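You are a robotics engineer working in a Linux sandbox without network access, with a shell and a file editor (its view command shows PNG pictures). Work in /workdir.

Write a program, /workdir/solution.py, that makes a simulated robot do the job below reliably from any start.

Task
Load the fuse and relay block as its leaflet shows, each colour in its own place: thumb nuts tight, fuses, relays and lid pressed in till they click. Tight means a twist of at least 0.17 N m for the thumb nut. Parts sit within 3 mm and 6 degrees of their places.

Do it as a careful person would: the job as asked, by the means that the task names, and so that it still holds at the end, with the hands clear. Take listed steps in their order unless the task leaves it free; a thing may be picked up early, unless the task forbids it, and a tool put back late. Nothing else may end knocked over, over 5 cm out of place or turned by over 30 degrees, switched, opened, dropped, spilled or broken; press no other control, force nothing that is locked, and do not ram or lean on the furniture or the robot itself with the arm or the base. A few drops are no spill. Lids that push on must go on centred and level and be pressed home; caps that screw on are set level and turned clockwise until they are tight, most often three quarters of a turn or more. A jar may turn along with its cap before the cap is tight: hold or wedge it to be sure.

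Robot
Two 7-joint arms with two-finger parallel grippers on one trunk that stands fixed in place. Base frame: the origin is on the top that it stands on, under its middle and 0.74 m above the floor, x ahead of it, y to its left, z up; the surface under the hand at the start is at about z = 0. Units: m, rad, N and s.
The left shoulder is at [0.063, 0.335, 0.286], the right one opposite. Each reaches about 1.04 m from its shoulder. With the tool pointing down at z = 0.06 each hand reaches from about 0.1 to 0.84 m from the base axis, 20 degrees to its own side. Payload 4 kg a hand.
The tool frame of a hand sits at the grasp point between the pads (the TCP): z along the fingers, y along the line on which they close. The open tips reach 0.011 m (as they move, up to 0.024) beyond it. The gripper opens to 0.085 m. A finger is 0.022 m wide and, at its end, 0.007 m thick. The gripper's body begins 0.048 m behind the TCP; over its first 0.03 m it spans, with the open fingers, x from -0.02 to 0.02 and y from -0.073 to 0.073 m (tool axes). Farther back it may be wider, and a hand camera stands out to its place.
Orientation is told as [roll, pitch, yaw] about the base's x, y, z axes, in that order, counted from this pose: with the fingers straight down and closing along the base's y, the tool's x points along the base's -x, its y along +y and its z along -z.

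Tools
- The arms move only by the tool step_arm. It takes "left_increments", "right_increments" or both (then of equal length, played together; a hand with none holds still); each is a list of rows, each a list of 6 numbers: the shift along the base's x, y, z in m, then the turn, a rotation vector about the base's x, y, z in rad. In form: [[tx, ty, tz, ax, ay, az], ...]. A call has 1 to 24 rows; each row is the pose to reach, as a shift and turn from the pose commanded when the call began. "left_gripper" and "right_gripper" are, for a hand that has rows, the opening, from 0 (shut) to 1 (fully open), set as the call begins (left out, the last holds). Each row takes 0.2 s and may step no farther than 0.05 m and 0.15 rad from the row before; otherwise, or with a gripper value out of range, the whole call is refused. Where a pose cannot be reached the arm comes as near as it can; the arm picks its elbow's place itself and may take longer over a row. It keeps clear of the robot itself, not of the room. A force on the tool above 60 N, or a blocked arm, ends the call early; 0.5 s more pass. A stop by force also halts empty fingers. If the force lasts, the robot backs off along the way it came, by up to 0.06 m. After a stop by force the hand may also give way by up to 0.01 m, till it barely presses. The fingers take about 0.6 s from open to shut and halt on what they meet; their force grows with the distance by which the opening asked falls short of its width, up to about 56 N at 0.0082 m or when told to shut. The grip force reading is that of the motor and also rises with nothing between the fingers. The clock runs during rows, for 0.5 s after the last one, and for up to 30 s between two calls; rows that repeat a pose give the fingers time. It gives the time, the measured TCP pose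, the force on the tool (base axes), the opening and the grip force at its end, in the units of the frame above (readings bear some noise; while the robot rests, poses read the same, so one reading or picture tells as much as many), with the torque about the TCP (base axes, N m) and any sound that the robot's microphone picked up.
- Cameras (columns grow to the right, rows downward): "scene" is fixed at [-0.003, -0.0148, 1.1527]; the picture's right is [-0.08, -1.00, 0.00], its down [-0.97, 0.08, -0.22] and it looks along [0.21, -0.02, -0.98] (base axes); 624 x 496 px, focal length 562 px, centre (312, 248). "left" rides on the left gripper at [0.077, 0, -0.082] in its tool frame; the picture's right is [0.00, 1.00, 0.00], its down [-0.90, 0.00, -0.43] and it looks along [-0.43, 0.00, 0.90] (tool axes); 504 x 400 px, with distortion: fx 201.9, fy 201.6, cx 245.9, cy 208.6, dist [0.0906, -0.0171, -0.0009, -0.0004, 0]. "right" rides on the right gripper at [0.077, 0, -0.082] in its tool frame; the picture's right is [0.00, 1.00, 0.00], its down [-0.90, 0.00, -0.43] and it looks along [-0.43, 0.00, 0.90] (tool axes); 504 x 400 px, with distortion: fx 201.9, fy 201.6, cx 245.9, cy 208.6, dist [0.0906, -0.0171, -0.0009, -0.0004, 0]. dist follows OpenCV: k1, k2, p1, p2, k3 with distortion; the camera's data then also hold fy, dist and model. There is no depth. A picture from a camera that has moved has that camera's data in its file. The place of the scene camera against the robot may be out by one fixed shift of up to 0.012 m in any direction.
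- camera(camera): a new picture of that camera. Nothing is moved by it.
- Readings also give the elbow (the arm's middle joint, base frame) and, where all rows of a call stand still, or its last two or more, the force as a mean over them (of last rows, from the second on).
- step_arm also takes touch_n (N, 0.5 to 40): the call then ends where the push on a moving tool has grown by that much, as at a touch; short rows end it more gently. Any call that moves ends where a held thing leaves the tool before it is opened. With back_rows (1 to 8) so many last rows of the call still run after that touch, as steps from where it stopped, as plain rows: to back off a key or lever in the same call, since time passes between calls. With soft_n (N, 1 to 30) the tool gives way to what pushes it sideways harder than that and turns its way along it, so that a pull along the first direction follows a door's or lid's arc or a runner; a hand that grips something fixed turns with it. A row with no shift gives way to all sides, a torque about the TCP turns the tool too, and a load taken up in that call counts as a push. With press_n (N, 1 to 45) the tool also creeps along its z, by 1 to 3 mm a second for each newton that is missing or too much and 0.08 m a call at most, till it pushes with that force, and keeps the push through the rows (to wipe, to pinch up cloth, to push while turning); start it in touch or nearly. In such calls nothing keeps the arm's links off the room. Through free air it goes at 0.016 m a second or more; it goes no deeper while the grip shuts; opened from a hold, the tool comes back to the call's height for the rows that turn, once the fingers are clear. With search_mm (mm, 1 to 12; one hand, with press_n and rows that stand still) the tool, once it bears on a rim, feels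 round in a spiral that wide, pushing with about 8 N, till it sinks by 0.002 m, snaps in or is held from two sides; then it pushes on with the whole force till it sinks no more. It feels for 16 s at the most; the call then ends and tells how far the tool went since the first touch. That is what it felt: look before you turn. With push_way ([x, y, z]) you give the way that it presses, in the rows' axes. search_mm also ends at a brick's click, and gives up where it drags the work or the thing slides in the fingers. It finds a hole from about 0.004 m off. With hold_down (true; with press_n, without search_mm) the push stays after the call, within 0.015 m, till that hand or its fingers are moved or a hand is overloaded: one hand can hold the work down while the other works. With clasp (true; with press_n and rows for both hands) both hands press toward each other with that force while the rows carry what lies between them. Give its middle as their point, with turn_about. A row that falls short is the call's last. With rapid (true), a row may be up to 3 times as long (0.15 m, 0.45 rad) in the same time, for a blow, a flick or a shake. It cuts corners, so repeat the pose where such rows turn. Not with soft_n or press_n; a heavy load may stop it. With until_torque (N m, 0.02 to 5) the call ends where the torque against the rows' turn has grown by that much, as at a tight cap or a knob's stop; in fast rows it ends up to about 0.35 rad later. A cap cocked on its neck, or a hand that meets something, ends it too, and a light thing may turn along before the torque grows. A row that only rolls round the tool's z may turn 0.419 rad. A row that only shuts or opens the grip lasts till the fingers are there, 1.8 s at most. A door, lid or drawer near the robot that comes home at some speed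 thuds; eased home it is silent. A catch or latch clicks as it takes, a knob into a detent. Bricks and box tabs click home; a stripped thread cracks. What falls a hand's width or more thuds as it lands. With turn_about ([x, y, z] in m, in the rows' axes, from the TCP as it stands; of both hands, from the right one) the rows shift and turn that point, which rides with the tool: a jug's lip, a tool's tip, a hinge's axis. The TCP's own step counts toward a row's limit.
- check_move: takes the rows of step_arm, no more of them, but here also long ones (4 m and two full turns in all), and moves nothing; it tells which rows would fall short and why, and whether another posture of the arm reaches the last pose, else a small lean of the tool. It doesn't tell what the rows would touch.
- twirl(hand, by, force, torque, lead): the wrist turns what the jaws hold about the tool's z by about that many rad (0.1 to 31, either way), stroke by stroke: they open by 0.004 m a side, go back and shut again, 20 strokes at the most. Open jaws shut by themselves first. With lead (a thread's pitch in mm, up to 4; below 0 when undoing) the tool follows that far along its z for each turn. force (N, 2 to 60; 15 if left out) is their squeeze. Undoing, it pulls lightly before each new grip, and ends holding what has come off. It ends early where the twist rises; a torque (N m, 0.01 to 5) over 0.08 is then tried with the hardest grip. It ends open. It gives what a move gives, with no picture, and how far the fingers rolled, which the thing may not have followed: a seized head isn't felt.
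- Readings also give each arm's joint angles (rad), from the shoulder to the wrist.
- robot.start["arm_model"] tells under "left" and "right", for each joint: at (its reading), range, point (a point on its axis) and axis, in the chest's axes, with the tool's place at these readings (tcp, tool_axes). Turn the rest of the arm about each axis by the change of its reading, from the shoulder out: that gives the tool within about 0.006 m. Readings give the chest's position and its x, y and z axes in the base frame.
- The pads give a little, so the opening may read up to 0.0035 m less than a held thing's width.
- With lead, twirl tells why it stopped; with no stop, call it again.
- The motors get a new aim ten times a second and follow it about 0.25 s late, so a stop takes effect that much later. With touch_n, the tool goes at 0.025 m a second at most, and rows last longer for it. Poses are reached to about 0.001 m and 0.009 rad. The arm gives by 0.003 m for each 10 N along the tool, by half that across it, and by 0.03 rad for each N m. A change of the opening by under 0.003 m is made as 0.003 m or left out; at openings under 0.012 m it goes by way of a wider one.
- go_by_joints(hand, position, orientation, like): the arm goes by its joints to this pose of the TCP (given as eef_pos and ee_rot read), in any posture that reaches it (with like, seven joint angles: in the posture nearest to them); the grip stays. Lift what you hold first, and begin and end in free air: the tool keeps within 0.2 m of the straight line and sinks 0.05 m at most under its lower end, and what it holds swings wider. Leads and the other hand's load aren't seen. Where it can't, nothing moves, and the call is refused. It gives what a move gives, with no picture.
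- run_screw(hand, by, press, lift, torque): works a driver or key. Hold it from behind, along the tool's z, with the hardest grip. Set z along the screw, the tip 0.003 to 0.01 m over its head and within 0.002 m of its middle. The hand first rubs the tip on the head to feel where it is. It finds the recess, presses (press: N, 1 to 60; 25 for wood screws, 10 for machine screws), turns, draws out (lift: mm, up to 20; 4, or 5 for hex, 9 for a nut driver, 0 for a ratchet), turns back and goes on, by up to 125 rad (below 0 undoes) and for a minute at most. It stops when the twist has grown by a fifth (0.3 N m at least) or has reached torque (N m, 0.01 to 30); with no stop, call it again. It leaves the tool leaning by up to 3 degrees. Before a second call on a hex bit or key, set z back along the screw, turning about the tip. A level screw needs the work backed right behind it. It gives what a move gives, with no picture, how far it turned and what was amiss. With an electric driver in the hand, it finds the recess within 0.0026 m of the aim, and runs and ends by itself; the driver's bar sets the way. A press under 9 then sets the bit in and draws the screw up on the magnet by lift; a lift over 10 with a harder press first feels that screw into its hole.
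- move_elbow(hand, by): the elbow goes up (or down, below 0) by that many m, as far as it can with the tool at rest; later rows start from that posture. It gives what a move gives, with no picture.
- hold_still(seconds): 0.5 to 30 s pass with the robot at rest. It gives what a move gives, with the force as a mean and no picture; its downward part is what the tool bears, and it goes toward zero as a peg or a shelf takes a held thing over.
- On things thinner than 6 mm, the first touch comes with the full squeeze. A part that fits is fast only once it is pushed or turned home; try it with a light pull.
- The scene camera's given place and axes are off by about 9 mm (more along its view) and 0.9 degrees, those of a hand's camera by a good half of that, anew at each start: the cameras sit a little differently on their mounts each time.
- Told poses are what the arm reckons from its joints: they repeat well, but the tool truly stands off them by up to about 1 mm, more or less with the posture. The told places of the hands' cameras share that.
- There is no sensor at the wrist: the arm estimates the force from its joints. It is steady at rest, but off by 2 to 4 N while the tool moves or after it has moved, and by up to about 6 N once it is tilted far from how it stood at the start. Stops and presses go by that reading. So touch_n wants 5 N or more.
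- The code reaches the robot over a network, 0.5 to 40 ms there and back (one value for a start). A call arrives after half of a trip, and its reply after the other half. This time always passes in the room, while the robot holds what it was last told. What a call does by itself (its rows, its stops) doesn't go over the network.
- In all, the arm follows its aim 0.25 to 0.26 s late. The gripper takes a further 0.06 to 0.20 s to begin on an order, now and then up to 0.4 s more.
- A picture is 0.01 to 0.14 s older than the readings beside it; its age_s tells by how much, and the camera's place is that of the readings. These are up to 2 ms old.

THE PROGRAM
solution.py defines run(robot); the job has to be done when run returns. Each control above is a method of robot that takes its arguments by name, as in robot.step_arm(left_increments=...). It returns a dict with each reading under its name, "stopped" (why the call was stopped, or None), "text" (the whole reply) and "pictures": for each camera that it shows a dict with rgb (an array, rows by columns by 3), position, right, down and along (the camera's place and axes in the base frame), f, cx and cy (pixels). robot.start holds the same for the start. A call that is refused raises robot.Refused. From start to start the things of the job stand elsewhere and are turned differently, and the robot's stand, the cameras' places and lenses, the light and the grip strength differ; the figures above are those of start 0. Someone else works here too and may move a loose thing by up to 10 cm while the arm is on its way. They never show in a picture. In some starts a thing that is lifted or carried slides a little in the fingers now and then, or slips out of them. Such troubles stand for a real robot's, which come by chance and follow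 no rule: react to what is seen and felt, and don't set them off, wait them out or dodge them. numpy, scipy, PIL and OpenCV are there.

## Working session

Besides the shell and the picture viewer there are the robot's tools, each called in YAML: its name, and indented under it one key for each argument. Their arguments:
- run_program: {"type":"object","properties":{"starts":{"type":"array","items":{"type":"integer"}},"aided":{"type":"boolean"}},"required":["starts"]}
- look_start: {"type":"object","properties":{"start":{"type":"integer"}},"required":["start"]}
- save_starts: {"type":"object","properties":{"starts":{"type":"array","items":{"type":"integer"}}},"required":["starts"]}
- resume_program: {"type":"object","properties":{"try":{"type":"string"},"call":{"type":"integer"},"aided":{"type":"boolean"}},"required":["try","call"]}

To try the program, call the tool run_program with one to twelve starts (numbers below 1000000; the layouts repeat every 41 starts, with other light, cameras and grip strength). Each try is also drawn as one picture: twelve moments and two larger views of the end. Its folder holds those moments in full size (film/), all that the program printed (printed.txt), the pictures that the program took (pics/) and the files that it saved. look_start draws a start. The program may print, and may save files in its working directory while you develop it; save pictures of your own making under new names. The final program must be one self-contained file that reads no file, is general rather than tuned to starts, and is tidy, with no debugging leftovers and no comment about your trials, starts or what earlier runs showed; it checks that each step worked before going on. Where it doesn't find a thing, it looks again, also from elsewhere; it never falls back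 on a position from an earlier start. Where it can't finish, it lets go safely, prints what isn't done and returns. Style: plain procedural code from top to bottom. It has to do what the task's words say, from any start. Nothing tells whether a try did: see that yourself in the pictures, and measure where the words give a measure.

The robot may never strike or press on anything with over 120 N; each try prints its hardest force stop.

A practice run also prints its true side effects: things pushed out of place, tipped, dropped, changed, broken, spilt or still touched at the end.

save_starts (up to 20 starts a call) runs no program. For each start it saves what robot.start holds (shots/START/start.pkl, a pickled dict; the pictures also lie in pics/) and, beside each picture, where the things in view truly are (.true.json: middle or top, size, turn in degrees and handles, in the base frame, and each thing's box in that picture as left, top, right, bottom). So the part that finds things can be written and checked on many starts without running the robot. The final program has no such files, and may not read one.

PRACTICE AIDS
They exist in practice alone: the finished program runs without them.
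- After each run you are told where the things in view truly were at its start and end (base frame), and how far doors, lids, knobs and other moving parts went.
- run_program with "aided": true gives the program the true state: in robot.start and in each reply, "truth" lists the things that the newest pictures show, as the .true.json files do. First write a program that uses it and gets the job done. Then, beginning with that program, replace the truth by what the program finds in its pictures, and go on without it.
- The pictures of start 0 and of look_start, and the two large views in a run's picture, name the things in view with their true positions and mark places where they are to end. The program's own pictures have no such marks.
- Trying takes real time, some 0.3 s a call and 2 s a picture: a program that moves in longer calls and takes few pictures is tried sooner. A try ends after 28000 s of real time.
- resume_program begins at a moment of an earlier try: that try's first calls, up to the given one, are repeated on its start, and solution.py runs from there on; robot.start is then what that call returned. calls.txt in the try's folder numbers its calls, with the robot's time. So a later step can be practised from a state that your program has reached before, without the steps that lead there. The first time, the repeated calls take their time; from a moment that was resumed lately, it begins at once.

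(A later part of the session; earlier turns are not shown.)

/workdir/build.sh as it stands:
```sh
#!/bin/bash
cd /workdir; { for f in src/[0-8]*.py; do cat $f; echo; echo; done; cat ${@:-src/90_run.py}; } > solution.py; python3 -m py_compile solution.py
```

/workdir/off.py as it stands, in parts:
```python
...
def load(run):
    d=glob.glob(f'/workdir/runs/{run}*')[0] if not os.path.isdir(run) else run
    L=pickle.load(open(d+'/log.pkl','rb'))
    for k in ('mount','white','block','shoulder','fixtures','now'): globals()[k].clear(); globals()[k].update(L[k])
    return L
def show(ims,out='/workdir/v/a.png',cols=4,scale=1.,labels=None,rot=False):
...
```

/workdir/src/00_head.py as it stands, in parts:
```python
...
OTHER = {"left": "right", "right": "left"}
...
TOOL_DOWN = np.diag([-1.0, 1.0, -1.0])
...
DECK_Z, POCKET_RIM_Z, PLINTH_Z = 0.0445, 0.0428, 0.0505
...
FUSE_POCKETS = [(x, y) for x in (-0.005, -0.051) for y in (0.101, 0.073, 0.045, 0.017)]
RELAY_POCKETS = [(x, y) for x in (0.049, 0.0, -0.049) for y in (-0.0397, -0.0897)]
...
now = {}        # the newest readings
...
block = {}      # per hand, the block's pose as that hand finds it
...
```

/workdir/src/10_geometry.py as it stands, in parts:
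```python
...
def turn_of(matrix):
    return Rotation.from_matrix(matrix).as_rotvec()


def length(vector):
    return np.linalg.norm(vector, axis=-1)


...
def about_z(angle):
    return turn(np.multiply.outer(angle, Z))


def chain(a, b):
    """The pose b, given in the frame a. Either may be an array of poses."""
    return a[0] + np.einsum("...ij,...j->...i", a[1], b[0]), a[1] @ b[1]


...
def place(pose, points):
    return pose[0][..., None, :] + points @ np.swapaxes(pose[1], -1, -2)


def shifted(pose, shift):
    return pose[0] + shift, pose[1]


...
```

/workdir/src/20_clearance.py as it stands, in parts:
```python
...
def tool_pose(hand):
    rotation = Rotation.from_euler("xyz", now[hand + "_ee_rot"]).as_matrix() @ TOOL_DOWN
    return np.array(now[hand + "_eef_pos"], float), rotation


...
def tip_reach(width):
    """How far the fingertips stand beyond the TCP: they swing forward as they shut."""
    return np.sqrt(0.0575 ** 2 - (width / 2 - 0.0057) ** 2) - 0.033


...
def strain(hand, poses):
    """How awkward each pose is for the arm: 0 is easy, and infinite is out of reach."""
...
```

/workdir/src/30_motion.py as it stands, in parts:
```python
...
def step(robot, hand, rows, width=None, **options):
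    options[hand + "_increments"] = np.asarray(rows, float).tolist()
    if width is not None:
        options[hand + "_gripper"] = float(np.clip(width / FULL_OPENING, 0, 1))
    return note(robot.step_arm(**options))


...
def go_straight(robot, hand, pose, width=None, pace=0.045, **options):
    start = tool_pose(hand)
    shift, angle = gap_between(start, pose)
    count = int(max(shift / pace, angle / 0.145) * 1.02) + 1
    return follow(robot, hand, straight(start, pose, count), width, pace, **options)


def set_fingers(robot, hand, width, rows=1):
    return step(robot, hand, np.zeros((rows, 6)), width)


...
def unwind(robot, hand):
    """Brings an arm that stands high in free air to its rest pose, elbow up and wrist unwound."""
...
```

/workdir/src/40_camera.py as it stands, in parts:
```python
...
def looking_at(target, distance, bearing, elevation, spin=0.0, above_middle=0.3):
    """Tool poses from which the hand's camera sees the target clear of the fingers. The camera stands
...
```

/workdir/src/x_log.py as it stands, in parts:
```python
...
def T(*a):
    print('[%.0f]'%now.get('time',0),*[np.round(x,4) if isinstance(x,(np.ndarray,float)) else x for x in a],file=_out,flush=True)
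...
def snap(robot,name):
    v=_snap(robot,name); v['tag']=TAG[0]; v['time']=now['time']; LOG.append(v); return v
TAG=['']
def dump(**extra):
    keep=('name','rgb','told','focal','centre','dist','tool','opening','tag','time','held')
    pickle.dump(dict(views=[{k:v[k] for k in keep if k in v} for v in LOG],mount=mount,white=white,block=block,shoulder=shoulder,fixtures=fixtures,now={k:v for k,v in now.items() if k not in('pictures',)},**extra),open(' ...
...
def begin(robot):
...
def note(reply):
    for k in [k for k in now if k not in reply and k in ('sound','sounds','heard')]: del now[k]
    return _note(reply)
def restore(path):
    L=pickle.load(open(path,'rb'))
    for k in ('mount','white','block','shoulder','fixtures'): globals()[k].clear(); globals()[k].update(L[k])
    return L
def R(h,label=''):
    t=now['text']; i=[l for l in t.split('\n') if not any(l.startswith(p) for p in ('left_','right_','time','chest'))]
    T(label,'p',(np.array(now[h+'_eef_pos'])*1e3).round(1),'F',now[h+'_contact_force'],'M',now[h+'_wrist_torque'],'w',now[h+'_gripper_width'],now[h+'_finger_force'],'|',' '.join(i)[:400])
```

```bash
cd /workdir && python3 - <<'E'
import pickle,numpy as np
np.set_printoptions(precision=4,suppress=True,linewidth=170)
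s=pickle.load(open('shots/0/start.pkl','rb'))
for h in('left','right'):
    m=s['arm_model'][h]
    for k,v in m.items(): print(h,k,np.array(v).tolist())
print(s.keys())
E
grep -h short runs/008_start3/trace.txt | cut -c1-500 | head -3; grep -n go_by runs/008_start3/calls.txt; head -5 runs/008_start3/calls.txt | cut -c1-300
```

```text
left at [0.48503, 0.21153, -0.24662, 1.47568, 0.05166, 1.46049, 2.4096]
left range [[-3.05433, 3.05433], [-2.19911, 2.19911], [-3.05433, 3.05433], [0.03491, 2.53073], [-3.05433, 3.05433], [-2.04204, 2.04204], [-3.05433, 3.05433]]
left point [[0.06, 0.33, -0.1283], [0.0625, 0.3348, 0.0], [0.1045, 0.3198, 0.2057], [0.1394, 0.2944, 0.4117], [0.2892, 0.1512, 0.3892], [0.3674, 0.0807, 0.3775], [0.3674, 0.0805, 0.2101]]
left axis [[0.0, 0.0, -1.0], [0.4663, 0.8846, 0.0], [0.1857, -0.0979, 0.9777], [0.6633, 0.7466, -0.0512], [0.7393, -0.6644, -0.1098], [0.6684, 0.7438, 0.0], [0.0002, -0.0002, -1.0]]
left slides [False, False, False, False, False, False, False]
left tcp [0.3674, 0.0805, 0.068]
left tool_axes [[-1.0, 0.0001, -0.0002], [0.0001, 1.0, -0.0002], [0.0002, -0.0002, -1.0]]
right at [-0.60266, 0.59882, -1.34495, 1.45473, 0.58032, 1.54078, 2.42374]
right range [[-3.05433, 3.05433], [-2.19911, 2.19911], [-3.05433, 3.05433], [0.03491, 2.53073], [-3.05433, 3.05433], [-2.04204, 2.04204], [-3.05433, 3.05433]]
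right point [[0.06, -0.33, -0.1283], [0.057, -0.3344, 0.0], [0.151, -0.4069, 0.1738], [0.2453, -0.47, 0.3511], [0.399, -0.3291, 0.3484], [0.4787, -0.2595, 0.3453], [0.4785, -0.2591, 0.1778]]
right axis [[0.0, 0.0, 1.0], [0.5669, 0.8238, 0.0], [-0.4643, 0.3195, -0.826], [-0.5363, 0.6408, 0.5493], [-0.7539, -0.6564, 0.0297], [-0.6566, 0.7542, 0.0015], [0.0007, -0.0014, 1.0]]
right slides [False, False, False, False, False, False, False]
right tcp [0.4784, -0.2589, 0.0358]
right tool_axes [[-1.0, 0.0015, 0.0007], [0.0015, 1.0, 0.0014], [-0.0007, 0.0014, -1.0]]
dict_keys(['stopped', 'text', 'time', 'left_eef_pos', 'left_ee_rot', 'left_contact_force', 'left_wrist_torque', 'left_gripper_width', 'left_finger_force', 'left_joint angles', 'left_elbow', 'right_eef_pos', 'right_ee_rot', 'right_contact_force', 'right_wrist_torque', 'right_gripper_width', 'right_finger_force', 'right_joint angles', 'right_elbow', 'chest position', 'chest axes', 'pictures', 'arm_model'])
[30] short left [0.2997 0.0818 0.1465] [-0.97  0.49  0.41  0.19  0.51  1.45] left hand would fall short: row 2, 3, 4, 5, 6, 7, 8, 9, 10, 11, 12, 13, 14, 15, 16, 17, 18, 19 (row 2: joint 1 at its end (1 is at the shoulder); short by 0.004 m and 0.035 rad; another posture of the arm reaches the last pose)
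[34] short left [0.2928 0.1719 0.1744] [-1.02  0.29  0.46  0.38  0.12 -0.57] left hand would fall short: row 22, 23, 24 (row 22: joint 1 at its end (1 is at the shoulder); short by 0.002 m and 0.07 rad; another posture of the arm reaches the last pose)
[36] short left [0.3904 0.1061 0.1465] [-0.79  0.53  0.41  0.26  0.48 -2.32] left hand would fall short: row 14, 15, 16, 17, 18, 19, 20, 21, 22, 23, 24 (row 14: joint 1 at its end (1 is at the shoulder); short by 0.003 m and 0.052 rad; another posture of the arm reaches the last pose)
4:4 14.1 s go_by_joints
44:44 60.0 s go_by_joints
1 0.0 s check_move
2 5.3 s step_arm
3 8.4 s step_arm
4 14.1 s go_by_joints
5 14.1 s check_move
```

```bash
cd /workdir && python3 - <<'E'
s=open('src/x_log.py').read()
s=s.replace("v['time']=now['time'];","v['time']=now['time']; v['q']=now.get(name+'_joint angles');").replace("'time','held')","'time','held','q')")
s+='''
_travel=travel
def travel(robot,hand,goal,*a,**k):
    ok=_travel(robot,hand,goal,*a,**k); T('  travel',hand,ok,np.round(now[hand+'_joint angles'],2)); return ok
'''
open('src/x_log.py','w').write(s)
E
cat > src/x_e5.py <<'E'
def lying(x,y,top_dir,thick):
    z=np.array([np.cos(top_dir),np.sin(top_dir),0]); return np.array([x,y,thick/2]),np.array([Z,np.cross(z,Z),z]).T
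def tilted(part,H,thick,width,theta,back,h0):
    # tool in the part frame (x up, z toward the top)
    tz=np.array([-np.cos(theta),0,-np.sin(theta)]); tx=np.array([np.sin(theta),0,-np.cos(theta)]); Rm=np.array([tx,np.cross(tz,tx),tz]).T
    corner=np.array([-thick/2+h0,0,H/2-back])
    return corner-tip_reach(width)*tz+0.011*tx,Rm
def trial(robot,h,part,H,thick,width,back,h0,px,py,yaws,err=(0,0)):
    g=tilted(part,H,thick,width,np.radians(60),back,h0); G=chain(part,g); pre=shifted(G,0.05*Z)
    if not travel(robot,h,pre,width+0.016,G): T('no route'); return
    TAG[0]='pre'; snap(robot,h)
    go_straight(robot,h,G,pace=0.02); R(h,'at'); set_fingers(robot,h,0,3); R(h,'shut'); TAG[0]='shut'; snap(robot,h)
    go_straight(robot,h,shifted(G,0.12*Z)); R(h,'up'); TAG[0]='up'; snap(robot,h)
    for yaw in yaws:
        seat=chain(block[h],(np.array([px+err[0],py+err[1],DECK_Z+H/2]),about_z(yaw))); P=chain(seat,g)
        T(yaw,strain(h,P))
        if strain(h,P)<2 and travel(robot,h,shifted(P,0.03*Z),None,P): break
    else: T('no route2'); return
    TAG[0]='over'; snap(robot,h)
    go_straight(robot,h,shifted(P,0.003*Z),pace=0.02); R(h,'near'); TAG[0]='near'; snap(robot,h); snap(robot,OTHER[h])
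    T('blade tips at deck when tcp z',P[0]*1e3)
    for d in range(7):
        r=step(robot,h,[[0,0,-0.002,0,0,0],[0,0,-0.004,0,0,0]],touch_n=15); R(h,'down'); 
        if r['stopped']: break
    TAG[0]='in'; snap(robot,h); snap(robot,OTHER[h])
    set_fingers(robot,h,width+0.008,3); R(h,'open'); TAG[0]='open'; snap(robot,h); snap(robot,OTHER[h])
    go_straight(robot,h,shifted(tool_pose(h),0.06*Z))
    c=place(block[h],np.array([[px,py,DECK_Z]]))[0]
    up=(c+(0.04+tip_reach(0))*Z,min((about_z(k*np.pi/2)@TOOL_DOWN for k in range(4)),key=lambda m:length(turn_of(m@tool_pose(h)[1].T))))
    travel(robot,h,up,0); T('tips at deck when tcp z',(DECK_Z+tip_reach(0))*1e3)
    for tn in (6,10,10,10,10):
        r=step(robot,h,[[0,0,-0.002*k,0,0,0] for k in range(1,21)],touch_n=tn); R(h,'press')
        if now[h+'_contact_force'][2]>45: break
    TAG[0]='pressed'; snap(robot,OTHER[h])
    go_straight(robot,h,shifted(up,0.05*Z)); snap(robot,OTHER[h])
def run(robot):
    begin(robot) if 'arm_model' in robot.start else note(robot.start)
    restore('/workdir/runs/008_start0/log.pkl')
    b=block['left'][0]
    p=looking_at(b+[0,0.0,0.05],0.25,np.radians(100),np.radians(35)); T(strain('left',p)); travel(robot,'left',p,0.085)
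    trial(robot,'right',lying(0.144,-0.127,np.radians(56),0.022),0.038,0.022,0.028,0.011,0.004,*RELAY_POCKETS[3],(np.pi,0))
    trial(robot,'right',lying(0.142,-0.028,np.radians(160),0.009),0.034,0.009,0.029,0.011,0.0015,*FUSE_POCKETS[3],(-np.pi/2,np.pi/2))
    dump()
E
./build.sh src/x_log.py src/x_e5.py; tail -2 runs/008_start0/calls.txt
```

```text
60 78.5 s check_move
61 82.0 s step_arm
```

resume_program:
  try: "008_start0"
  call: 61
  aided: true

```text
start 0: the program ran to its end; ended at 122 s after 43 calls; force stops 0; side effects: none; picture: runs/009_start0/film.png
truly, at the start (base frame, m): main fuse middle [0.191, 0.16, 0.007], turned -92.0 degrees; maxi fuse middle [0.336, -0.247, 0.005], turned -104.0 degrees; maxi fuse middle [0.381, -0.243, 0.005], turned -26.0 degrees; maxi fuse middle [0.287, -0.231, 0.012], turned -17.0 degrees; maxi fuse middle [0.142, -0.028, 0.005], turned 160.0 degrees; maxi fuse middle [0.301, -0.565, 0.005], turned -152.0 degrees; maxi fuse middle [0.417, -0.147, 0.005], turned 164.0 degrees; maxi fuse middle [0.432, -0.214, 0.005], turned 139.0 degrees; plug-in relay middle [0.162, -0.214, 0.011], turned -172.0 degrees; plug-in relay middle [0.215, -0.24, 0.011], turned 1.0 degrees; plug-in relay middle [0.429, -0.084, 0.011], turned -87.0 degrees; plug-in relay middle [0.144, -0.127, 0.011], turned 146.0 degrees; plug-in relay middle [0.096, -0.218, 0.011], turned -91.0 degrees; thumb nut middle [0.105, 0.031, 0.013], turned 160.0 degrees; thumb nut middle [0.314, 0.055, 0.013], turned -111.0 degrees; fuse block lid middle [0.435, 0.311, 0.036], turned -126.0 degrees
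truly, at the end (base frame, m): main fuse middle [0.191, 0.16, 0.007], turned -92.0 degrees; maxi fuse middle [0.336, -0.247, 0.005], turned -104.0 degrees; maxi fuse middle [0.381, -0.243, 0.005], turned -26.0 degrees; maxi fuse middle [0.287, -0.231, 0.012], turned -17.0 degrees; maxi fuse middle [0.142, -0.028, 0.005], turned 160.0 degrees; maxi fuse middle [0.053, -0.45, 0.005], turned -35.0 degrees; maxi fuse middle [0.417, -0.147, 0.005], turned 164.0 degrees; maxi fuse middle [0.432, -0.214, 0.005], turned 139.0 degrees; plug-in relay middle [0.162, -0.214, 0.011], turned -172.0 degrees; plug-in relay middle [0.215, -0.24, 0.011], turned 1.0 degrees; plug-in relay middle [0.429, -0.084, 0.011], turned -87.0 degrees; plug-in relay middle [0.278, -0.18, 0.051], turned -90.0 degrees; plug-in relay middle [0.096, -0.218, 0.011], turned -91.0 degrees; thumb nut middle [0.105, 0.031, 0.013], turned 160.0 degrees; thumb nut middle [0.314, 0.055, 0.013], turned -111.0 degrees; fuse block lid middle [0.435, 0.311, 0.036], turned -126.0 degrees
```

```bash
cd /workdir && cat runs/009*/trace.txt | cut -c1-330; cat > t10.py <<'E'
exec(open('off.py').read())
L=load(sys.argv[1]); V=L['views']
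if sys.argv[2][0].isdigit(): K=eval('list(np.r_['+sys.argv[2]+'])')
else: K=[k for k,v in enumerate(V) if v['tag'] in sys.argv[2].split(',')]
c=eval(sys.argv[4]) if len(sys.argv)>4 else (0,400,0,504)
show([V[k]['rgb'][c[0]:c[1],c[2]:c[3]] for k in K],labels=[f"{k} {V[k]['name']} {V[k]['tag']}" for k in K],scale=float(sys.argv[3]) if len(sys.argv)>3 else .7,cols=int(sys.argv[5]) if len(sys.argv)>5 else 4)
E
python3 t10.py 009 0:12 1 "(40,330,90,410)"
```

```text
[82] inf
[82] short left [ 2.588e-01 -1.000e-04  1.932e-01] [-0.6   0.19  0.41 -0.58 -0.57  2.34] left hand would fall short: row 24 (row 24: joint 4, 5 at its end (1 is at the shoulder); short by 0.011 m and 0.035 rad; no clear posture reaches the last pose from here; it does with the tool turned by [-0.035, 0.175, -0.192] rad about the
[82] short left [ 2.588e-01 -1.000e-04  1.932e-01] [-0.6   0.19  0.41 -0.58 -0.57  2.34] left hand would fall short: row 24 (row 24: joint 4, 7 at its end (1 is at the shoulder); short by 0.017 m and 0.279 rad; no clear posture reaches the last pose from here; it does with the tool turned by [-0.035, 0.175, -0.192] rad about the
[82]   travel left False [-0.85  0.05 -0.26  1.67  0.01  1.42 -0.  ]
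[91]   travel right True [ 0.54  1.32 -0.97  1.6   0.46  1.7   2.36]
[92] at p [ 156.6 -107.1   42.1] F [-0.7, -5.7, 47.7] M [1.61, -1.89, -0.33] w 0.0448 2.7 | right joints allow a turn about the tool's z of: [6.283, -1.047]
[94] shut p [ 160.5 -108.5   40.7] F [7.2, -10.7, 44.9] M [2.12, -1.74, -0.59] w 0.028 56.0 | right joints allow a turn about the tool's z of: [6.283, -1.047]
[95] up p [ 153.7 -106.6  131.1] F [2.4, -0.7, -1.0] M [0.28, 0.07, -0.38] w 0.028 55.6 | right joints allow a turn about the tool's z of: [6.283, -1.222]
[95] 3.1416 inf
[95] 0 0.0
[102]   travel right True [ 0.46  0.57  0.13  1.95 -0.26  1.14 -0.17]
[103] near p [ 288.2 -181.4   90.7] F [1.8, 0.7, 3.3] M [-0.04, 0.06, -0.06] w 0.028 55.7 | right joints allow a turn about the tool's z of: [4.014, -4.887]
[103] blade tips at deck when tcp z [ 288.8603 -181.0823   86.6961]
[104] down p [ 289.8 -181.7   89.9] F [3.7, -0.5, 12.7] M [0.04, 0.31, -0.03] w 0.028 55.9 | right joints allow a turn about the tool's z of: [4.014, -4.887]
[105] down p [ 292.3 -182.1   88.4] F [5.0, -1.7, 18.8] M [0.0, 0.36, -0.13] w 0.028 55.8 | right joints allow a turn about the tool's z of: [4.014, -4.887]
[106] down p [ 293.6 -181.4   85.7] F [7.7, -2.0, 21.3] M [0.04, 0.46, -0.03] w 0.028 55.9 | right joints allow a turn about the tool's z of: [4.014, -4.887]
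[106] down p [ 297.  -181.5   83. ] F [12.5, -3.1, 25.4] M [0.0, 0.44, -0.05] w 0.028 55.9 | right joints allow a turn about the tool's z of: [4.014, -4.887]
[107] down p [ 299.9 -181.1   79.7] F [17.6, -2.0, 26.0] M [-0.2, 0.37, -0.11] w 0.028 55.8 | right joints allow a turn about the tool's z of: [4.014, -4.887]
[108] down p [ 302.  -181.6   76.8] F [21.3, -3.1, 28.2] M [-0.19, 0.4, -0.26] w 0.028 56.3 | right joints allow a turn about the tool's z of: [4.014, -4.887]
[109] down p [ 305.  -181.3   72.4] F [24.2, -3.6, 26.1] M [0.05, 0.38, -0.02] w 0.028 55.6 | right joints allow a turn about the tool's z of: [4.014, -4.887]
[111] open p [ 305.1 -181.2   72.2] F [1.6, 0.1, 0.7] M [-0.01, 0.04, -0.1] w 0.0367 0.2 | right joints allow a turn about the tool's z of: [4.014, -4.887]
[113]   travel right True [ 0.77  0.26  0.2   2.37 -0.1   0.53 -0.48]
[113] tips at deck when tcp z 68.7168
[116] press p [ 274.9 -180.3   91.1] F [-1.5, -0.5, 0.1] M [0.06, -0.27, -0.04] w 0.0 44.5 | right joints allow a turn about the tool's z of: [4.189, -5.411] stopped in row 11 (right hand): the force on the tool changed by as much as was asked; the commanded pose now lies on the row's line, as far along as the tool got
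[117] press p [ 275.1 -180.2   91.2] F [-0.7, 0.1, 0.4] M [0.05, -0.23, -0.09] w 0.0 44.8 | right joints allow a turn about the tool's z of: [4.189, -5.411] stopped in row 3 (right hand): the force on the tool changed by as much as was asked; the commanded pose now lies on the row's line, as far along as the tool got
[118] press p [ 275.2 -180.2   91.2] F [-0.7, 0.3, 0.5] M [0.03, -0.27, -0.12] w 0.0 44.5 | right joints allow a turn about the tool's z of: [4.189, -5.411] stopped in row 3 (right hand): the force on the tool changed by as much as was asked; the commanded pose now lies on the row's line, as far along as the tool got
[120] press p [ 275.2 -180.2   91.3] F [-0.7, 0.5, 0.0] M [0.03, -0.33, -0.02] w 0.0 44.5 | right joints allow a turn about the tool's z of: [4.189, -5.411] stopped in row 3 (right hand): the force on the tool changed by as much as was asked; the commanded pose now lies on the row's line, as far along as the tool got
[121] press p [ 275.3 -180.2   91.3] F [-1.1, 0.4, 0.7] M [0.08, -0.38, -0.05] w 0.0 44.5 | right joints allow a turn about the tool's z of: [4.189, -5.411] stopped in row 3 (right hand): the force on the tool changed by as much as was asked; the commanded pose now lies on the row's line, as far along as the tool got
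[122] short right [ 0.1221 -0.0208  0.0229] [ 2.01  0.44  0.18 -0.74  0.74 -2.36] right hand would fall short: row 19, 20, 21, 22, 23, 24 (row 19: the arm would meet the robot's body; short by 0.011 m and 0.052 rad; no clear posture reaches the last pose from here; it does with the tool turned by [-0.052, 0.401, -0.314] rad abou
[122] short right [ 0.1221 -0.0208  0.0229] [ 2.01  0.44  0.18 -0.74  0.74 -2.36] right hand would fall short: row 20, 21, 22, 23, 24 (row 20: the arm would meet the robot's body; short by 0.007 m and 0.209 rad; no clear posture reaches the last pose from here; it does with the tool turned by [-0.052, 0.401, -0.314] rad about th
[122]   travel right False [ 0.8   0.12  0.22  2.3  -0.04  0.72 -0.55]
[122] no route
```

View /workdir/v/a.png

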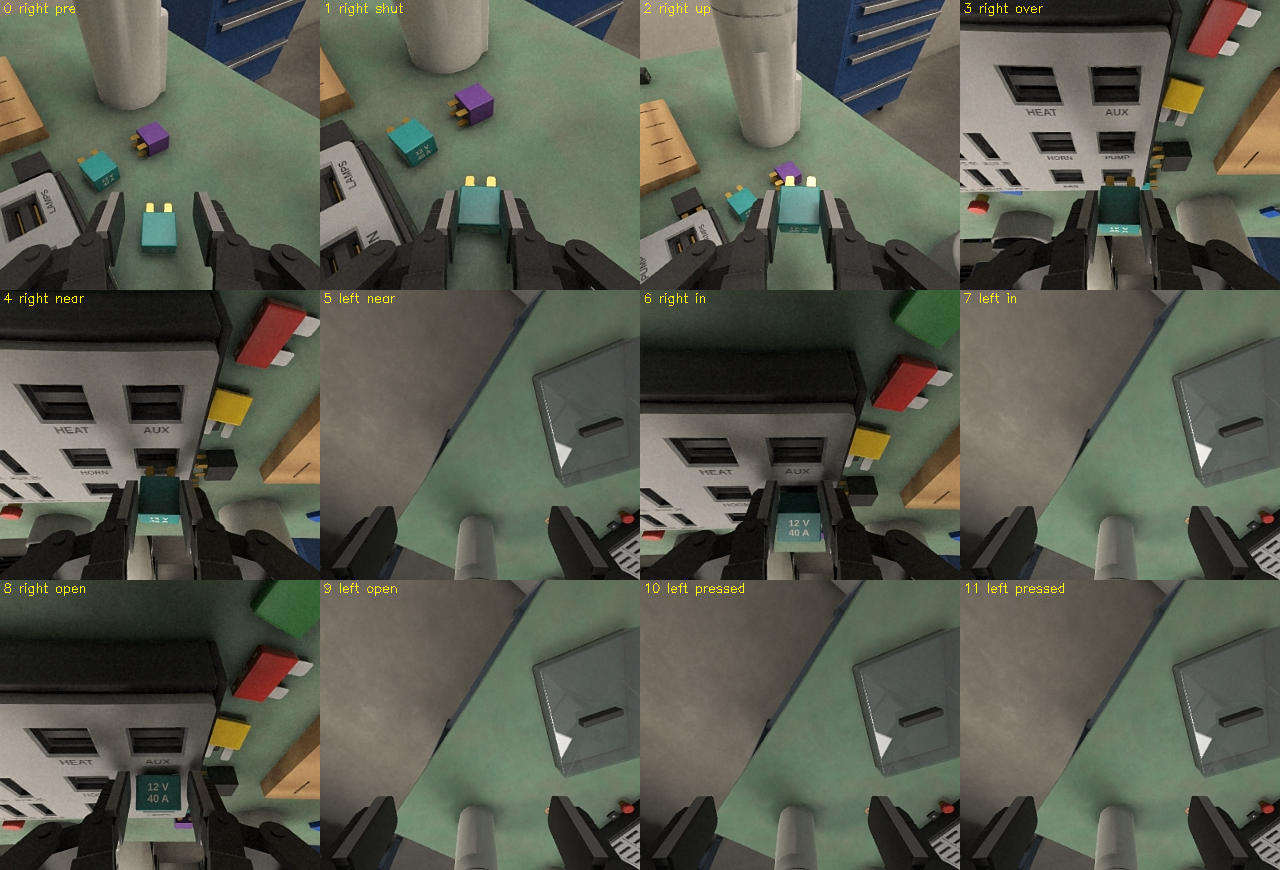

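```bash
cd /workdir && tail -12 runs/009_start0/calls.txt; sed -i "s/if not any(l.startswith(p) for p in ('left_','right_','time','chest'))/if not any(l.startswith(p) for p in ('left_','right_','time','chest','left joints','right joints'))/" src/x_log.py
cat > src/x_e6.py <<'E'
def run(robot):
    note(robot.start); restore('/workdir/runs/008_start0/log.pkl'); h='right'
    R(h,'start'); P=tool_pose(h)
    go_straight(robot,h,(np.r_[P[0][:2],0.096],P[1]),pace=0.02); R(h)
    for k in range(22):
        step(robot,h,[[0,0,-0.001,0,0,0]]); R(h,k)
        if now[h+'_contact_force'][2]>50: break
    T(now['truth'] if 'truth' in now else None)
    go_straight(robot,h,shifted(P,0.02*Z),pace=0.02); R(h)
    # touch the deck
    c=place(block[h],np.array([[-0.03,-0.008,DECK_Z]]))[0]
    for w in (0,0.029,0.05):
        go_straight(robot,h,shifted((c,P[1]),0.07*Z),w); go_straight(robot,h,shifted((c,P[1]),0.028*Z),w)
        for k in range(14):
            step(robot,h,[[0,0,-0.001,0,0,0]]); R(h,k)
            if now[h+'_contact_force'][2]>12: break
    go_straight(robot,h,shifted((c,P[1]),0.07*Z))
    dump()
E
./build.sh src/x_log.py src/x_e6.py
```

```text
93 112.0 s check_move
94 113.3 s step_arm
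95 116.2 s step_arm
96 117.3 s step_arm
97 118.5 s step_arm
98 119.7 s step_arm
99 120.9 s step_arm
100 120.9 s camera
101 121.9 s step_arm
102 121.9 s camera
103 121.9 s check_move
104 121.9 s check_move
```

resume_program:
  try: "009_start0"
  call: 101
  aided: true

```text
start 0: the program ran to its end; ended at 171 s after 64 calls; force stops 0; side effects: none; picture: runs/010_start0/film.png
truly, at the start (base frame, m): main fuse middle [0.191, 0.16, 0.007], turned -92.0 degrees; maxi fuse middle [0.336, -0.247, 0.005], turned -104.0 degrees; maxi fuse middle [0.381, -0.243, 0.005], turned -26.0 degrees; maxi fuse middle [0.287, -0.231, 0.012], turned -17.0 degrees; maxi fuse middle [0.142, -0.028, 0.005], turned 160.0 degrees; maxi fuse middle [0.301, -0.565, 0.005], turned -152.0 degrees; maxi fuse middle [0.417, -0.147, 0.005], turned 164.0 degrees; maxi fuse middle [0.432, -0.214, 0.005], turned 139.0 degrees; plug-in relay middle [0.162, -0.214, 0.011], turned -172.0 degrees; plug-in relay middle [0.215, -0.24, 0.011], turned 1.0 degrees; plug-in relay middle [0.429, -0.084, 0.011], turned -87.0 degrees; plug-in relay middle [0.144, -0.127, 0.011], turned 146.0 degrees; plug-in relay middle [0.096, -0.218, 0.011], turned -91.0 degrees; thumb nut middle [0.105, 0.031, 0.013], turned 160.0 degrees; thumb nut middle [0.314, 0.055, 0.013], turned -111.0 degrees; fuse block lid middle [0.435, 0.311, 0.036], turned -126.0 degrees
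truly, at the end (base frame, m): main fuse middle [0.191, 0.16, 0.007], turned -92.0 degrees; maxi fuse middle [0.336, -0.247, 0.005], turned -104.0 degrees; maxi fuse middle [0.381, -0.243, 0.005], turned -26.0 degrees; maxi fuse middle [0.287, -0.231, 0.012], turned -17.0 degrees; maxi fuse middle [0.142, -0.028, 0.005], turned 160.0 degrees; maxi fuse middle [0.053, -0.45, 0.005], turned -35.0 degrees; maxi fuse middle [0.417, -0.147, 0.005], turned 164.0 degrees; maxi fuse middle [0.432, -0.214, 0.005], turned 139.0 degrees; plug-in relay middle [0.162, -0.214, 0.011], turned -172.0 degrees; plug-in relay middle [0.215, -0.24, 0.011], turned 1.0 degrees; plug-in relay middle [0.429, -0.084, 0.011], turned -87.0 degrees; plug-in relay middle [0.278, -0.18, 0.051], turned -90.0 degrees; plug-in relay middle [0.212, -0.601, 0.011], turned -110.0 degrees; plug-in relay middle [0.096, -0.218, 0.011], turned -91.0 degrees; thumb nut middle [0.105, 0.031, 0.013], turned 160.0 degrees; thumb nut middle [0.314, 0.055, 0.013], turned -111.0 degrees
```

```bash
cd /workdir && cat runs/010*/trace.txt | cut -c1-200 | sed 's/ M \[[^]]*\]//'
```

```text
[122] start p [ 274.1 -181.5  158.4] F [-0.9, 0.2, -1.9] w 0.0 45.2 | 
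[123]  p [ 274.  -181.6   96. ] F [-1.0, -1.2, -0.3] w 0.0 44.7 | 
[124] 0 p [ 273.9 -181.7   95.1] F [-0.5, -1.0, -0.1] w 0.0 45.0 | 
[125] 1 p [ 273.9 -181.6   93.8] F [-0.5, -1.0, 0.0] w 0.0 44.7 | 
[125] 2 p [ 273.9 -181.5   92.9] F [-0.4, -0.7, -0.3] w 0.0 44.8 | 
[126] 3 p [ 273.7 -181.7   91.6] F [-0.5, 0.1, -0.3] w 0.0 44.9 | 
[127] 4 p [ 273.7 -181.8   91. ] F [-1.4, -0.2, -0.6] w 0.0 44.8 | 
[128] 5 p [ 274.  -181.5   90.9] F [-1.4, 0.0, -0.9] w 0.0 44.8 | 
[128] 6 p [ 274.1 -181.5   90.7] F [-1.5, 0.0, 2.2] w 0.0 45.4 | 
[129] 7 p [ 274.1 -181.5   90.7] F [-2.0, -0.3, 5.0] w 0.0 45.5 | 
[130] 8 p [ 274.1 -181.5   90.7] F [-2.4, -0.5, 7.8] w 0.0 46.2 | 
[130] 9 p [ 274.  -181.5   90.6] F [-2.9, -0.8, 10.8] w 0.0 46.2 | 
[131] 10 p [ 274.  -181.5   90.6] F [-3.4, -1.1, 13.7] w 0.0 45.7 | 
[132] 11 p [ 274.  -181.5   90.6] F [-3.9, -1.2, 16.6] w 0.0 45.7 | 
[133] 12 p [ 274.  -181.5   90.6] F [-4.4, -1.5, 19.5] w 0.0 46.0 | 
[133] 13 p [ 274.  -181.5   90.5] F [-4.9, -1.8, 22.4] w 0.0 45.5 | 
[134] 14 p [ 274.  -181.6   90.5] F [-5.4, -2.2, 25.3] w 0.0 45.9 | 
[135] 15 p [ 274.  -181.6   90.5] F [-6.0, -2.5, 28.2] w 0.0 45.7 | 
[136] 16 p [ 274.  -181.6   90.2] F [-6.6, -2.8, 31.1] w 0.0 46.6 | 
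[136] 17 p [ 274.  -181.6   90.2] F [-7.1, -3.1, 34.1] w 0.0 45.5 | 
[137] 18 p [ 274.  -181.6   90.2] F [-7.7, -3.4, 37.0] w 0.0 45.9 | 
[138] 19 p [ 274.  -181.6   90.2] F [-8.4, -3.8, 40.0] w 0.0 46.1 | 
[138] 20 p [ 274.  -181.6   90.1] F [-8.9, -4.1, 42.9] w 0.0 45.9 | 
[139] 21 p [ 274.  -181.6   90.1] F [-9.5, -4.5, 45.9] w 0.0 46.3 | 
[139] [{'name': 'main fuse', 'centre': [0.191, 0.16, 0.007], 'size': [0.068, 0.019, 0.014], 'yaw': -92.0, 'tilt': 0, 'foot_top_z': [0.0, 0.014]}, {'name': 'maxi fuse', 'centre': [0.336, -0.247, 0.005]
[141]  p [ 274.3 -181.4  162.1] F [-1.6, 0.5, -0.9] w 0.0 45.4 | 
[143] 0 p [245.8 -99.7  71.8] F [-1.9, -0.7, 0.2] w 0.0 44.9 | 
[144] 1 p [245.7 -99.8  70.7] F [-1.7, -0.8, -0.2] w 0.0 45.1 | 
[145] 2 p [245.8 -99.7  70.6] F [-1.5, -0.7, -0.1] w 0.0 45.4 | 
[146] 3 p [ 245.6 -100.    69.5] F [-1.4, -0.7, -0.7] w 0.0 45.1 | 
[146] 4 p [245.9 -99.6  68.2] F [-1.4, -0.8, -0.6] w 0.0 44.6 | 
[147] 5 p [246.1 -99.4  67.7] F [-1.1, -0.6, 1.2] w 0.0 44.4 | 
[148] 6 p [245.9 -99.6  67.5] F [-1.4, -0.8, 2.8] w 0.0 45.1 | 
[148] 7 p [245.9 -99.6  67.5] F [-1.7, -1.2, 5.6] w 0.0 44.6 | 
[149] 8 p [245.9 -99.6  67.5] F [-2.0, -1.7, 8.3] w 0.0 45.2 | 
[150] 9 p [245.9 -99.6  67.5] F [-2.3, -2.0, 11.0] w 0.0 45.1 | 
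[151] 10 p [245.9 -99.6  67.5] F [-2.5, -2.5, 13.8] w 0.0 44.6 | 
[153] 0 p [245.1 -99.1  71.5] F [-1.0, 0.1, 0.2] w 0.0287 0.1 | 
[154] 1 p [245.2 -99.3  70.2] F [-0.8, 0.3, 0.3] w 0.0287 0.1 | 
[155] 2 p [244.9 -99.2  69.2] F [-0.8, -0.4, 0.0] w 0.0287 0.1 | 
[156] 3 p [245.  -99.1  68.7] F [-0.6, -1.1, -0.2] w 0.0287 0.0 | 
[156] 4 p [245.2 -99.3  67.5] F [-0.8, -0.8, -0.4] w 0.0287 0.1 | 
[157] 5 p [245.5 -99.   67.4] F [-0.2, -0.4, 2.0] w 0.0287 0.2 | 
[158] 6 p [245.5 -98.9  67.3] F [-0.8, -0.5, 5.2] w 0.0287 0.6 | 
[158] 7 p [245.6 -98.8  67.3] F [-1.1, -0.7, 8.1] w 0.029 0.6 | 
[159] 8 p [245.6 -98.8  67.2] F [-1.4, -1.1, 10.8] w 0.029 1.1 | 
[160] 9 p [245.3 -98.7  67.5] F [-1.7, -1.6, 13.9] w 0.029 1.0 | 
[162] 0 p [245.7 -98.4  71.3] F [-1.4, 1.3, 1.3] w 0.05 0.0 | 
[163] 1 p [245.8 -98.2  70.4] F [-1.1, 0.9, 1.4] w 0.05 0.0 | 
[164] 2 p [245.5 -98.3  69.4] F [-0.5, 1.2, 1.5] w 0.05 0.1 | 
[164] 3 p [245.5 -98.3  69.5] F [-0.5, 1.2, 1.5] w 0.05 0.0 | 
[165] 4 p [245.5 -98.5  68.2] F [-0.2, 0.9, 1.6] w 0.05 0.1 | 
[166] 5 p [245.6 -98.6  67.1] F [-0.7, 1.0, 1.6] w 0.05 0.1 | 
[167] 6 p [245.4 -98.5  66. ] F [-0.5, 0.9, 1.6] w 0.05 0.1 | 
[167] 7 p [245.5 -98.5  64.9] F [-0.6, 1.0, 1.7] w 0.05 0.1 | 
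[168] 8 p [245.8 -98.3  64.8] F [-0.3, 1.5, 3.9] w 0.0504 0.1 | 
[169] 9 p [245.8 -98.2  64.7] F [-0.9, 1.3, 6.9] w 0.0504 1.4 | 
[170] 10 p [245.8 -98.5  64.6] F [-1.2, 0.4, 10.1] w 0.0504 2.0 | 
[170] 11 p [245.8 -98.5  64.5] F [-1.8, 0.4, 13.0] w 0.0508 2.1 | 
```

```bash
cd /workdir && grep -o "{'name': 'plug-in relay', 'centre': \[0.278[^}]*}" runs/010*/trace.txt; ls runs/010_start0/film runs/010_start0/pics; python3 -c "
import cv2;im=cv2.imread('runs/010_start0/film.png');print(im.shape);h=im.shape[0];cv2.imwrite('v/a.png',im[h//2:])"
```

```text
{'name': 'plug-in relay', 'centre': [0.278, -0.18, 0.051], 'size': [0.028, 0.022, 0.038], 'yaw': -90.0, 'tilt': 63, 'foot_top_z': [0.033, 0.07]}
runs/010_start0/film:
00_78s.png
01_87s.png
02_99s.png
03_105s.png
04_111s.png
05_117s.png
06_131s.png
07_138s.png
08_146s.png
09_154s.png
10_171s.png
11_171s.png
(1000, 1280, 3)ls: cannot access 'runs/010_start0/pics': No such file or directory
```

View /workdir/v/a.png

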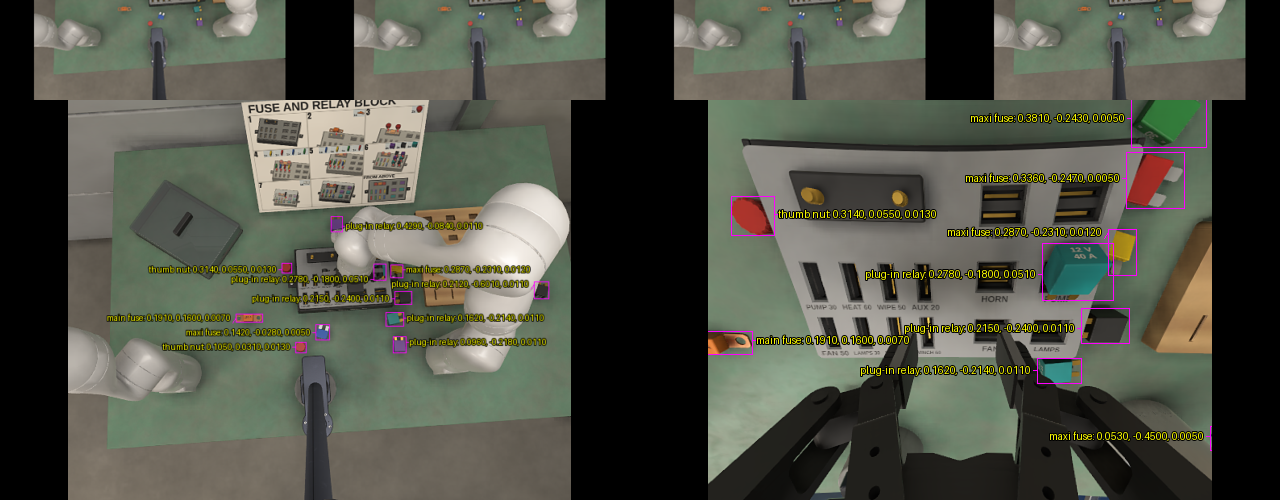

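```bash
cd /workdir
cat > src/x_e5.py <<'E'
def lying(x,y,top_dir,thick):
    z=np.array([np.cos(top_dir),np.sin(top_dir),0]); return np.array([x,y,thick/2]),np.array([Z,np.cross(z,Z),z]).T
def tilted(H,thick,width,theta,back,h0):
    tz=np.array([-np.cos(theta),0,-np.sin(theta)]); tx=np.array([np.sin(theta),0,-np.cos(theta)]); Rm=np.array([tx,np.cross(tz,tx),tz]).T
    corner=np.array([-thick/2+h0,0,H/2-back])
    return corner-(tip_reach(width)-.0005)*tz+0.011*tx,Rm
def TR(name):
    return [ (t['centre'],t['yaw'],t['tilt'],t['foot_top_z']) for t in now.get('truth',[]) if t['name']==name and t['centre'][2]>0.03]
def relocate(robot,h,part,dest,H,thick,width):
    for flip in (0,np.pi):
        g=chain(tilted(H,thick,width,0,0,0.002),(np.zeros(3),about_z(flip))); G=chain(part,g)
        if travel(robot,h,shifted(G,0.05*Z),width+0.016,G): break
    go_straight(robot,h,G,pace=0.02); set_fingers(robot,h,0,1); R(h,'shut')
    D=chain(dest,g); go_straight(robot,h,shifted(G,0.05*Z)); travel(robot,h,shifted(D,0.05*Z)); go_straight(robot,h,shifted(D,0.0005*Z),pace=.02); R(h,'put')
    set_fingers(robot,h,width+.012,1); go_straight(robot,h,shifted(D,0.05*Z))
def trial(robot,h,name,part,H,thick,width,back,h0,px,py,yaws,err=(0,0)):
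    g=tilted(H,thick,width,np.radians(60),back,h0); G=chain(part,g); pre=shifted(G,0.05*Z)
    if not travel(robot,h,pre,width+0.016,G): T('no route'); return
    TAG[0]='pre'; snap(robot,h)
    go_straight(robot,h,G,pace=0.02); R(h,'at'); set_fingers(robot,h,0,1); R(h,'shut'); TAG[0]='shut'; snap(robot,h)
    go_straight(robot,h,shifted(G,0.12*Z)); R(h,'up')
    for yaw in yaws:
        seat=chain(block[h],(np.array([px+err[0],py+err[1],DECK_Z+H/2]),about_z(yaw))); P=chain(seat,g)
        if strain(h,P)<2 and travel(robot,h,shifted(P,0.03*Z),None,P): break
    else: T('no route2'); return
    go_straight(robot,h,shifted(P,0.003*Z),pace=0.02); R(h,'near'); TAG[0]='near'; note(robot.camera(camera=h)); T(TR(name)); snap(robot,h)
    T('blade tips at deck when tcp z',P[0]*1e3)
    for d in range(14):
        r=step(robot,h,[[0,0,-0.002,0,0,0]]); R(h,'down'); 
        if now[h+'_contact_force'][2]>12: break
    TAG[0]='in'; snap(robot,h); note(robot.camera(camera=h)); T(TR(name))
    set_fingers(robot,h,width+0.008,1); R(h,'open'); TAG[0]='open'; snap(robot,h); note(robot.camera(camera=h)); T(TR(name))
    go_straight(robot,h,shifted(tool_pose(h),0.06*Z))
    c=place(block[h],np.array([[px,py,DECK_Z]]))[0]
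    up=(c+(0.04+tip_reach(0))*Z,min((about_z(k*np.pi/2)@TOOL_DOWN for k in range(4)),key=lambda m:length(turn_of(m@tool_pose(h)[1].T))))
    travel(robot,h,up,0); TAG[0]='over'; snap(robot,h)
    step(robot,h,[[0,0,-0.002*k,0,0,0] for k in range(1,21)],touch_n=6); R(h,'touch')
    for k in range(16):
        step(robot,h,[[0,0,-0.002,0,0,0]]); R(h,'press')
        if now[h+'_contact_force'][2]>48: break
    go_straight(robot,h,shifted(up,0.03*Z)); TAG[0]='pressed'; snap(robot,h); note(robot.camera(camera=h)); T(TR(name))
def run(robot):
    note(robot.start); restore('/workdir/runs/008_start0/log.pkl'); h='right'
    S=lying(0.47,-0.58,np.pi,0.022)
    relocate(robot,h,lying(0.212,-0.601,np.radians(160),0.022),S,0.038,0.022,0.028)
    trial(robot,h,'plug-in relay',S,0.038,0.022,0.028,0.011,0.004,*RELAY_POCKETS[5],(0,np.pi))
    S=lying(0.47,-0.58,np.pi,0.009)
    relocate(robot,h,lying(0.301,-0.565,np.radians(28),0.009),S,0.034,0.009,0.029)
    trial(robot,h,'maxi fuse',S,0.034,0.009,0.029,0.011,0.0015,*FUSE_POCKETS[0],(-np.pi/2,np.pi/2))
    dump()
E
sed -i 's/def tilted(H,thick,width,theta,back,h0):/def tilted(H,thick,width,theta,back,h0):/' src/x_e5.py
./build.sh src/x_log.py src/x_e5.py
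```

```text
(no output)
```

resume_program:
  try: "008_start0"
  call: 61
  aided: true

```text
start 0: the program ran to its end; ended at 182 s after 116 calls; force stops 0; side effects: none; picture: runs/011_start0/film.png
truly, at the start (base frame, m): main fuse middle [0.191, 0.16, 0.007], turned -92.0 degrees; maxi fuse middle [0.336, -0.247, 0.005], turned -104.0 degrees; maxi fuse middle [0.381, -0.243, 0.005], turned -26.0 degrees; maxi fuse middle [0.287, -0.231, 0.012], turned -17.0 degrees; maxi fuse middle [0.142, -0.028, 0.005], turned 160.0 degrees; maxi fuse middle [0.301, -0.565, 0.005], turned -152.0 degrees; maxi fuse middle [0.417, -0.147, 0.005], turned 164.0 degrees; maxi fuse middle [0.432, -0.214, 0.005], turned 139.0 degrees; plug-in relay middle [0.162, -0.214, 0.011], turned -172.0 degrees; plug-in relay middle [0.215, -0.24, 0.011], turned 1.0 degrees; plug-in relay middle [0.429, -0.084, 0.011], turned -87.0 degrees; plug-in relay middle [0.144, -0.127, 0.011], turned 146.0 degrees; plug-in relay middle [0.096, -0.218, 0.011], turned -91.0 degrees; thumb nut middle [0.105, 0.031, 0.013], turned 160.0 degrees; thumb nut middle [0.314, 0.055, 0.013], turned -111.0 degrees; fuse block lid middle [0.435, 0.311, 0.036], turned -126.0 degrees
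truly, at the end (base frame, m): main fuse middle [0.191, 0.16, 0.007], turned -92.0 degrees; maxi fuse middle [0.336, -0.247, 0.005], turned -104.0 degrees; maxi fuse middle [0.381, -0.243, 0.005], turned -26.0 degrees; maxi fuse middle [0.287, -0.231, 0.012], turned -17.0 degrees; maxi fuse middle [0.142, -0.028, 0.005], turned 160.0 degrees; maxi fuse middle [0.27, 0.011, 0.042], turned -90.0 degrees; maxi fuse middle [0.417, -0.147, 0.005], turned 164.0 degrees; maxi fuse middle [0.432, -0.214, 0.005], turned 139.0 degrees; plug-in relay middle [0.162, -0.214, 0.011], turned -172.0 degrees; plug-in relay middle [0.215, -0.24, 0.011], turned 1.0 degrees; plug-in relay middle [0.429, -0.084, 0.011], turned -87.0 degrees; plug-in relay middle [0.144, -0.127, 0.011], turned 146.0 degrees; plug-in relay middle [0.226, -0.18, 0.046], turned -90.0 degrees; plug-in relay middle [0.096, -0.218, 0.011], turned -91.0 degrees; thumb nut middle [0.105, 0.031, 0.013], turned 160.0 degrees; thumb nut middle [0.314, 0.055, 0.013], turned -111.0 degrees
```

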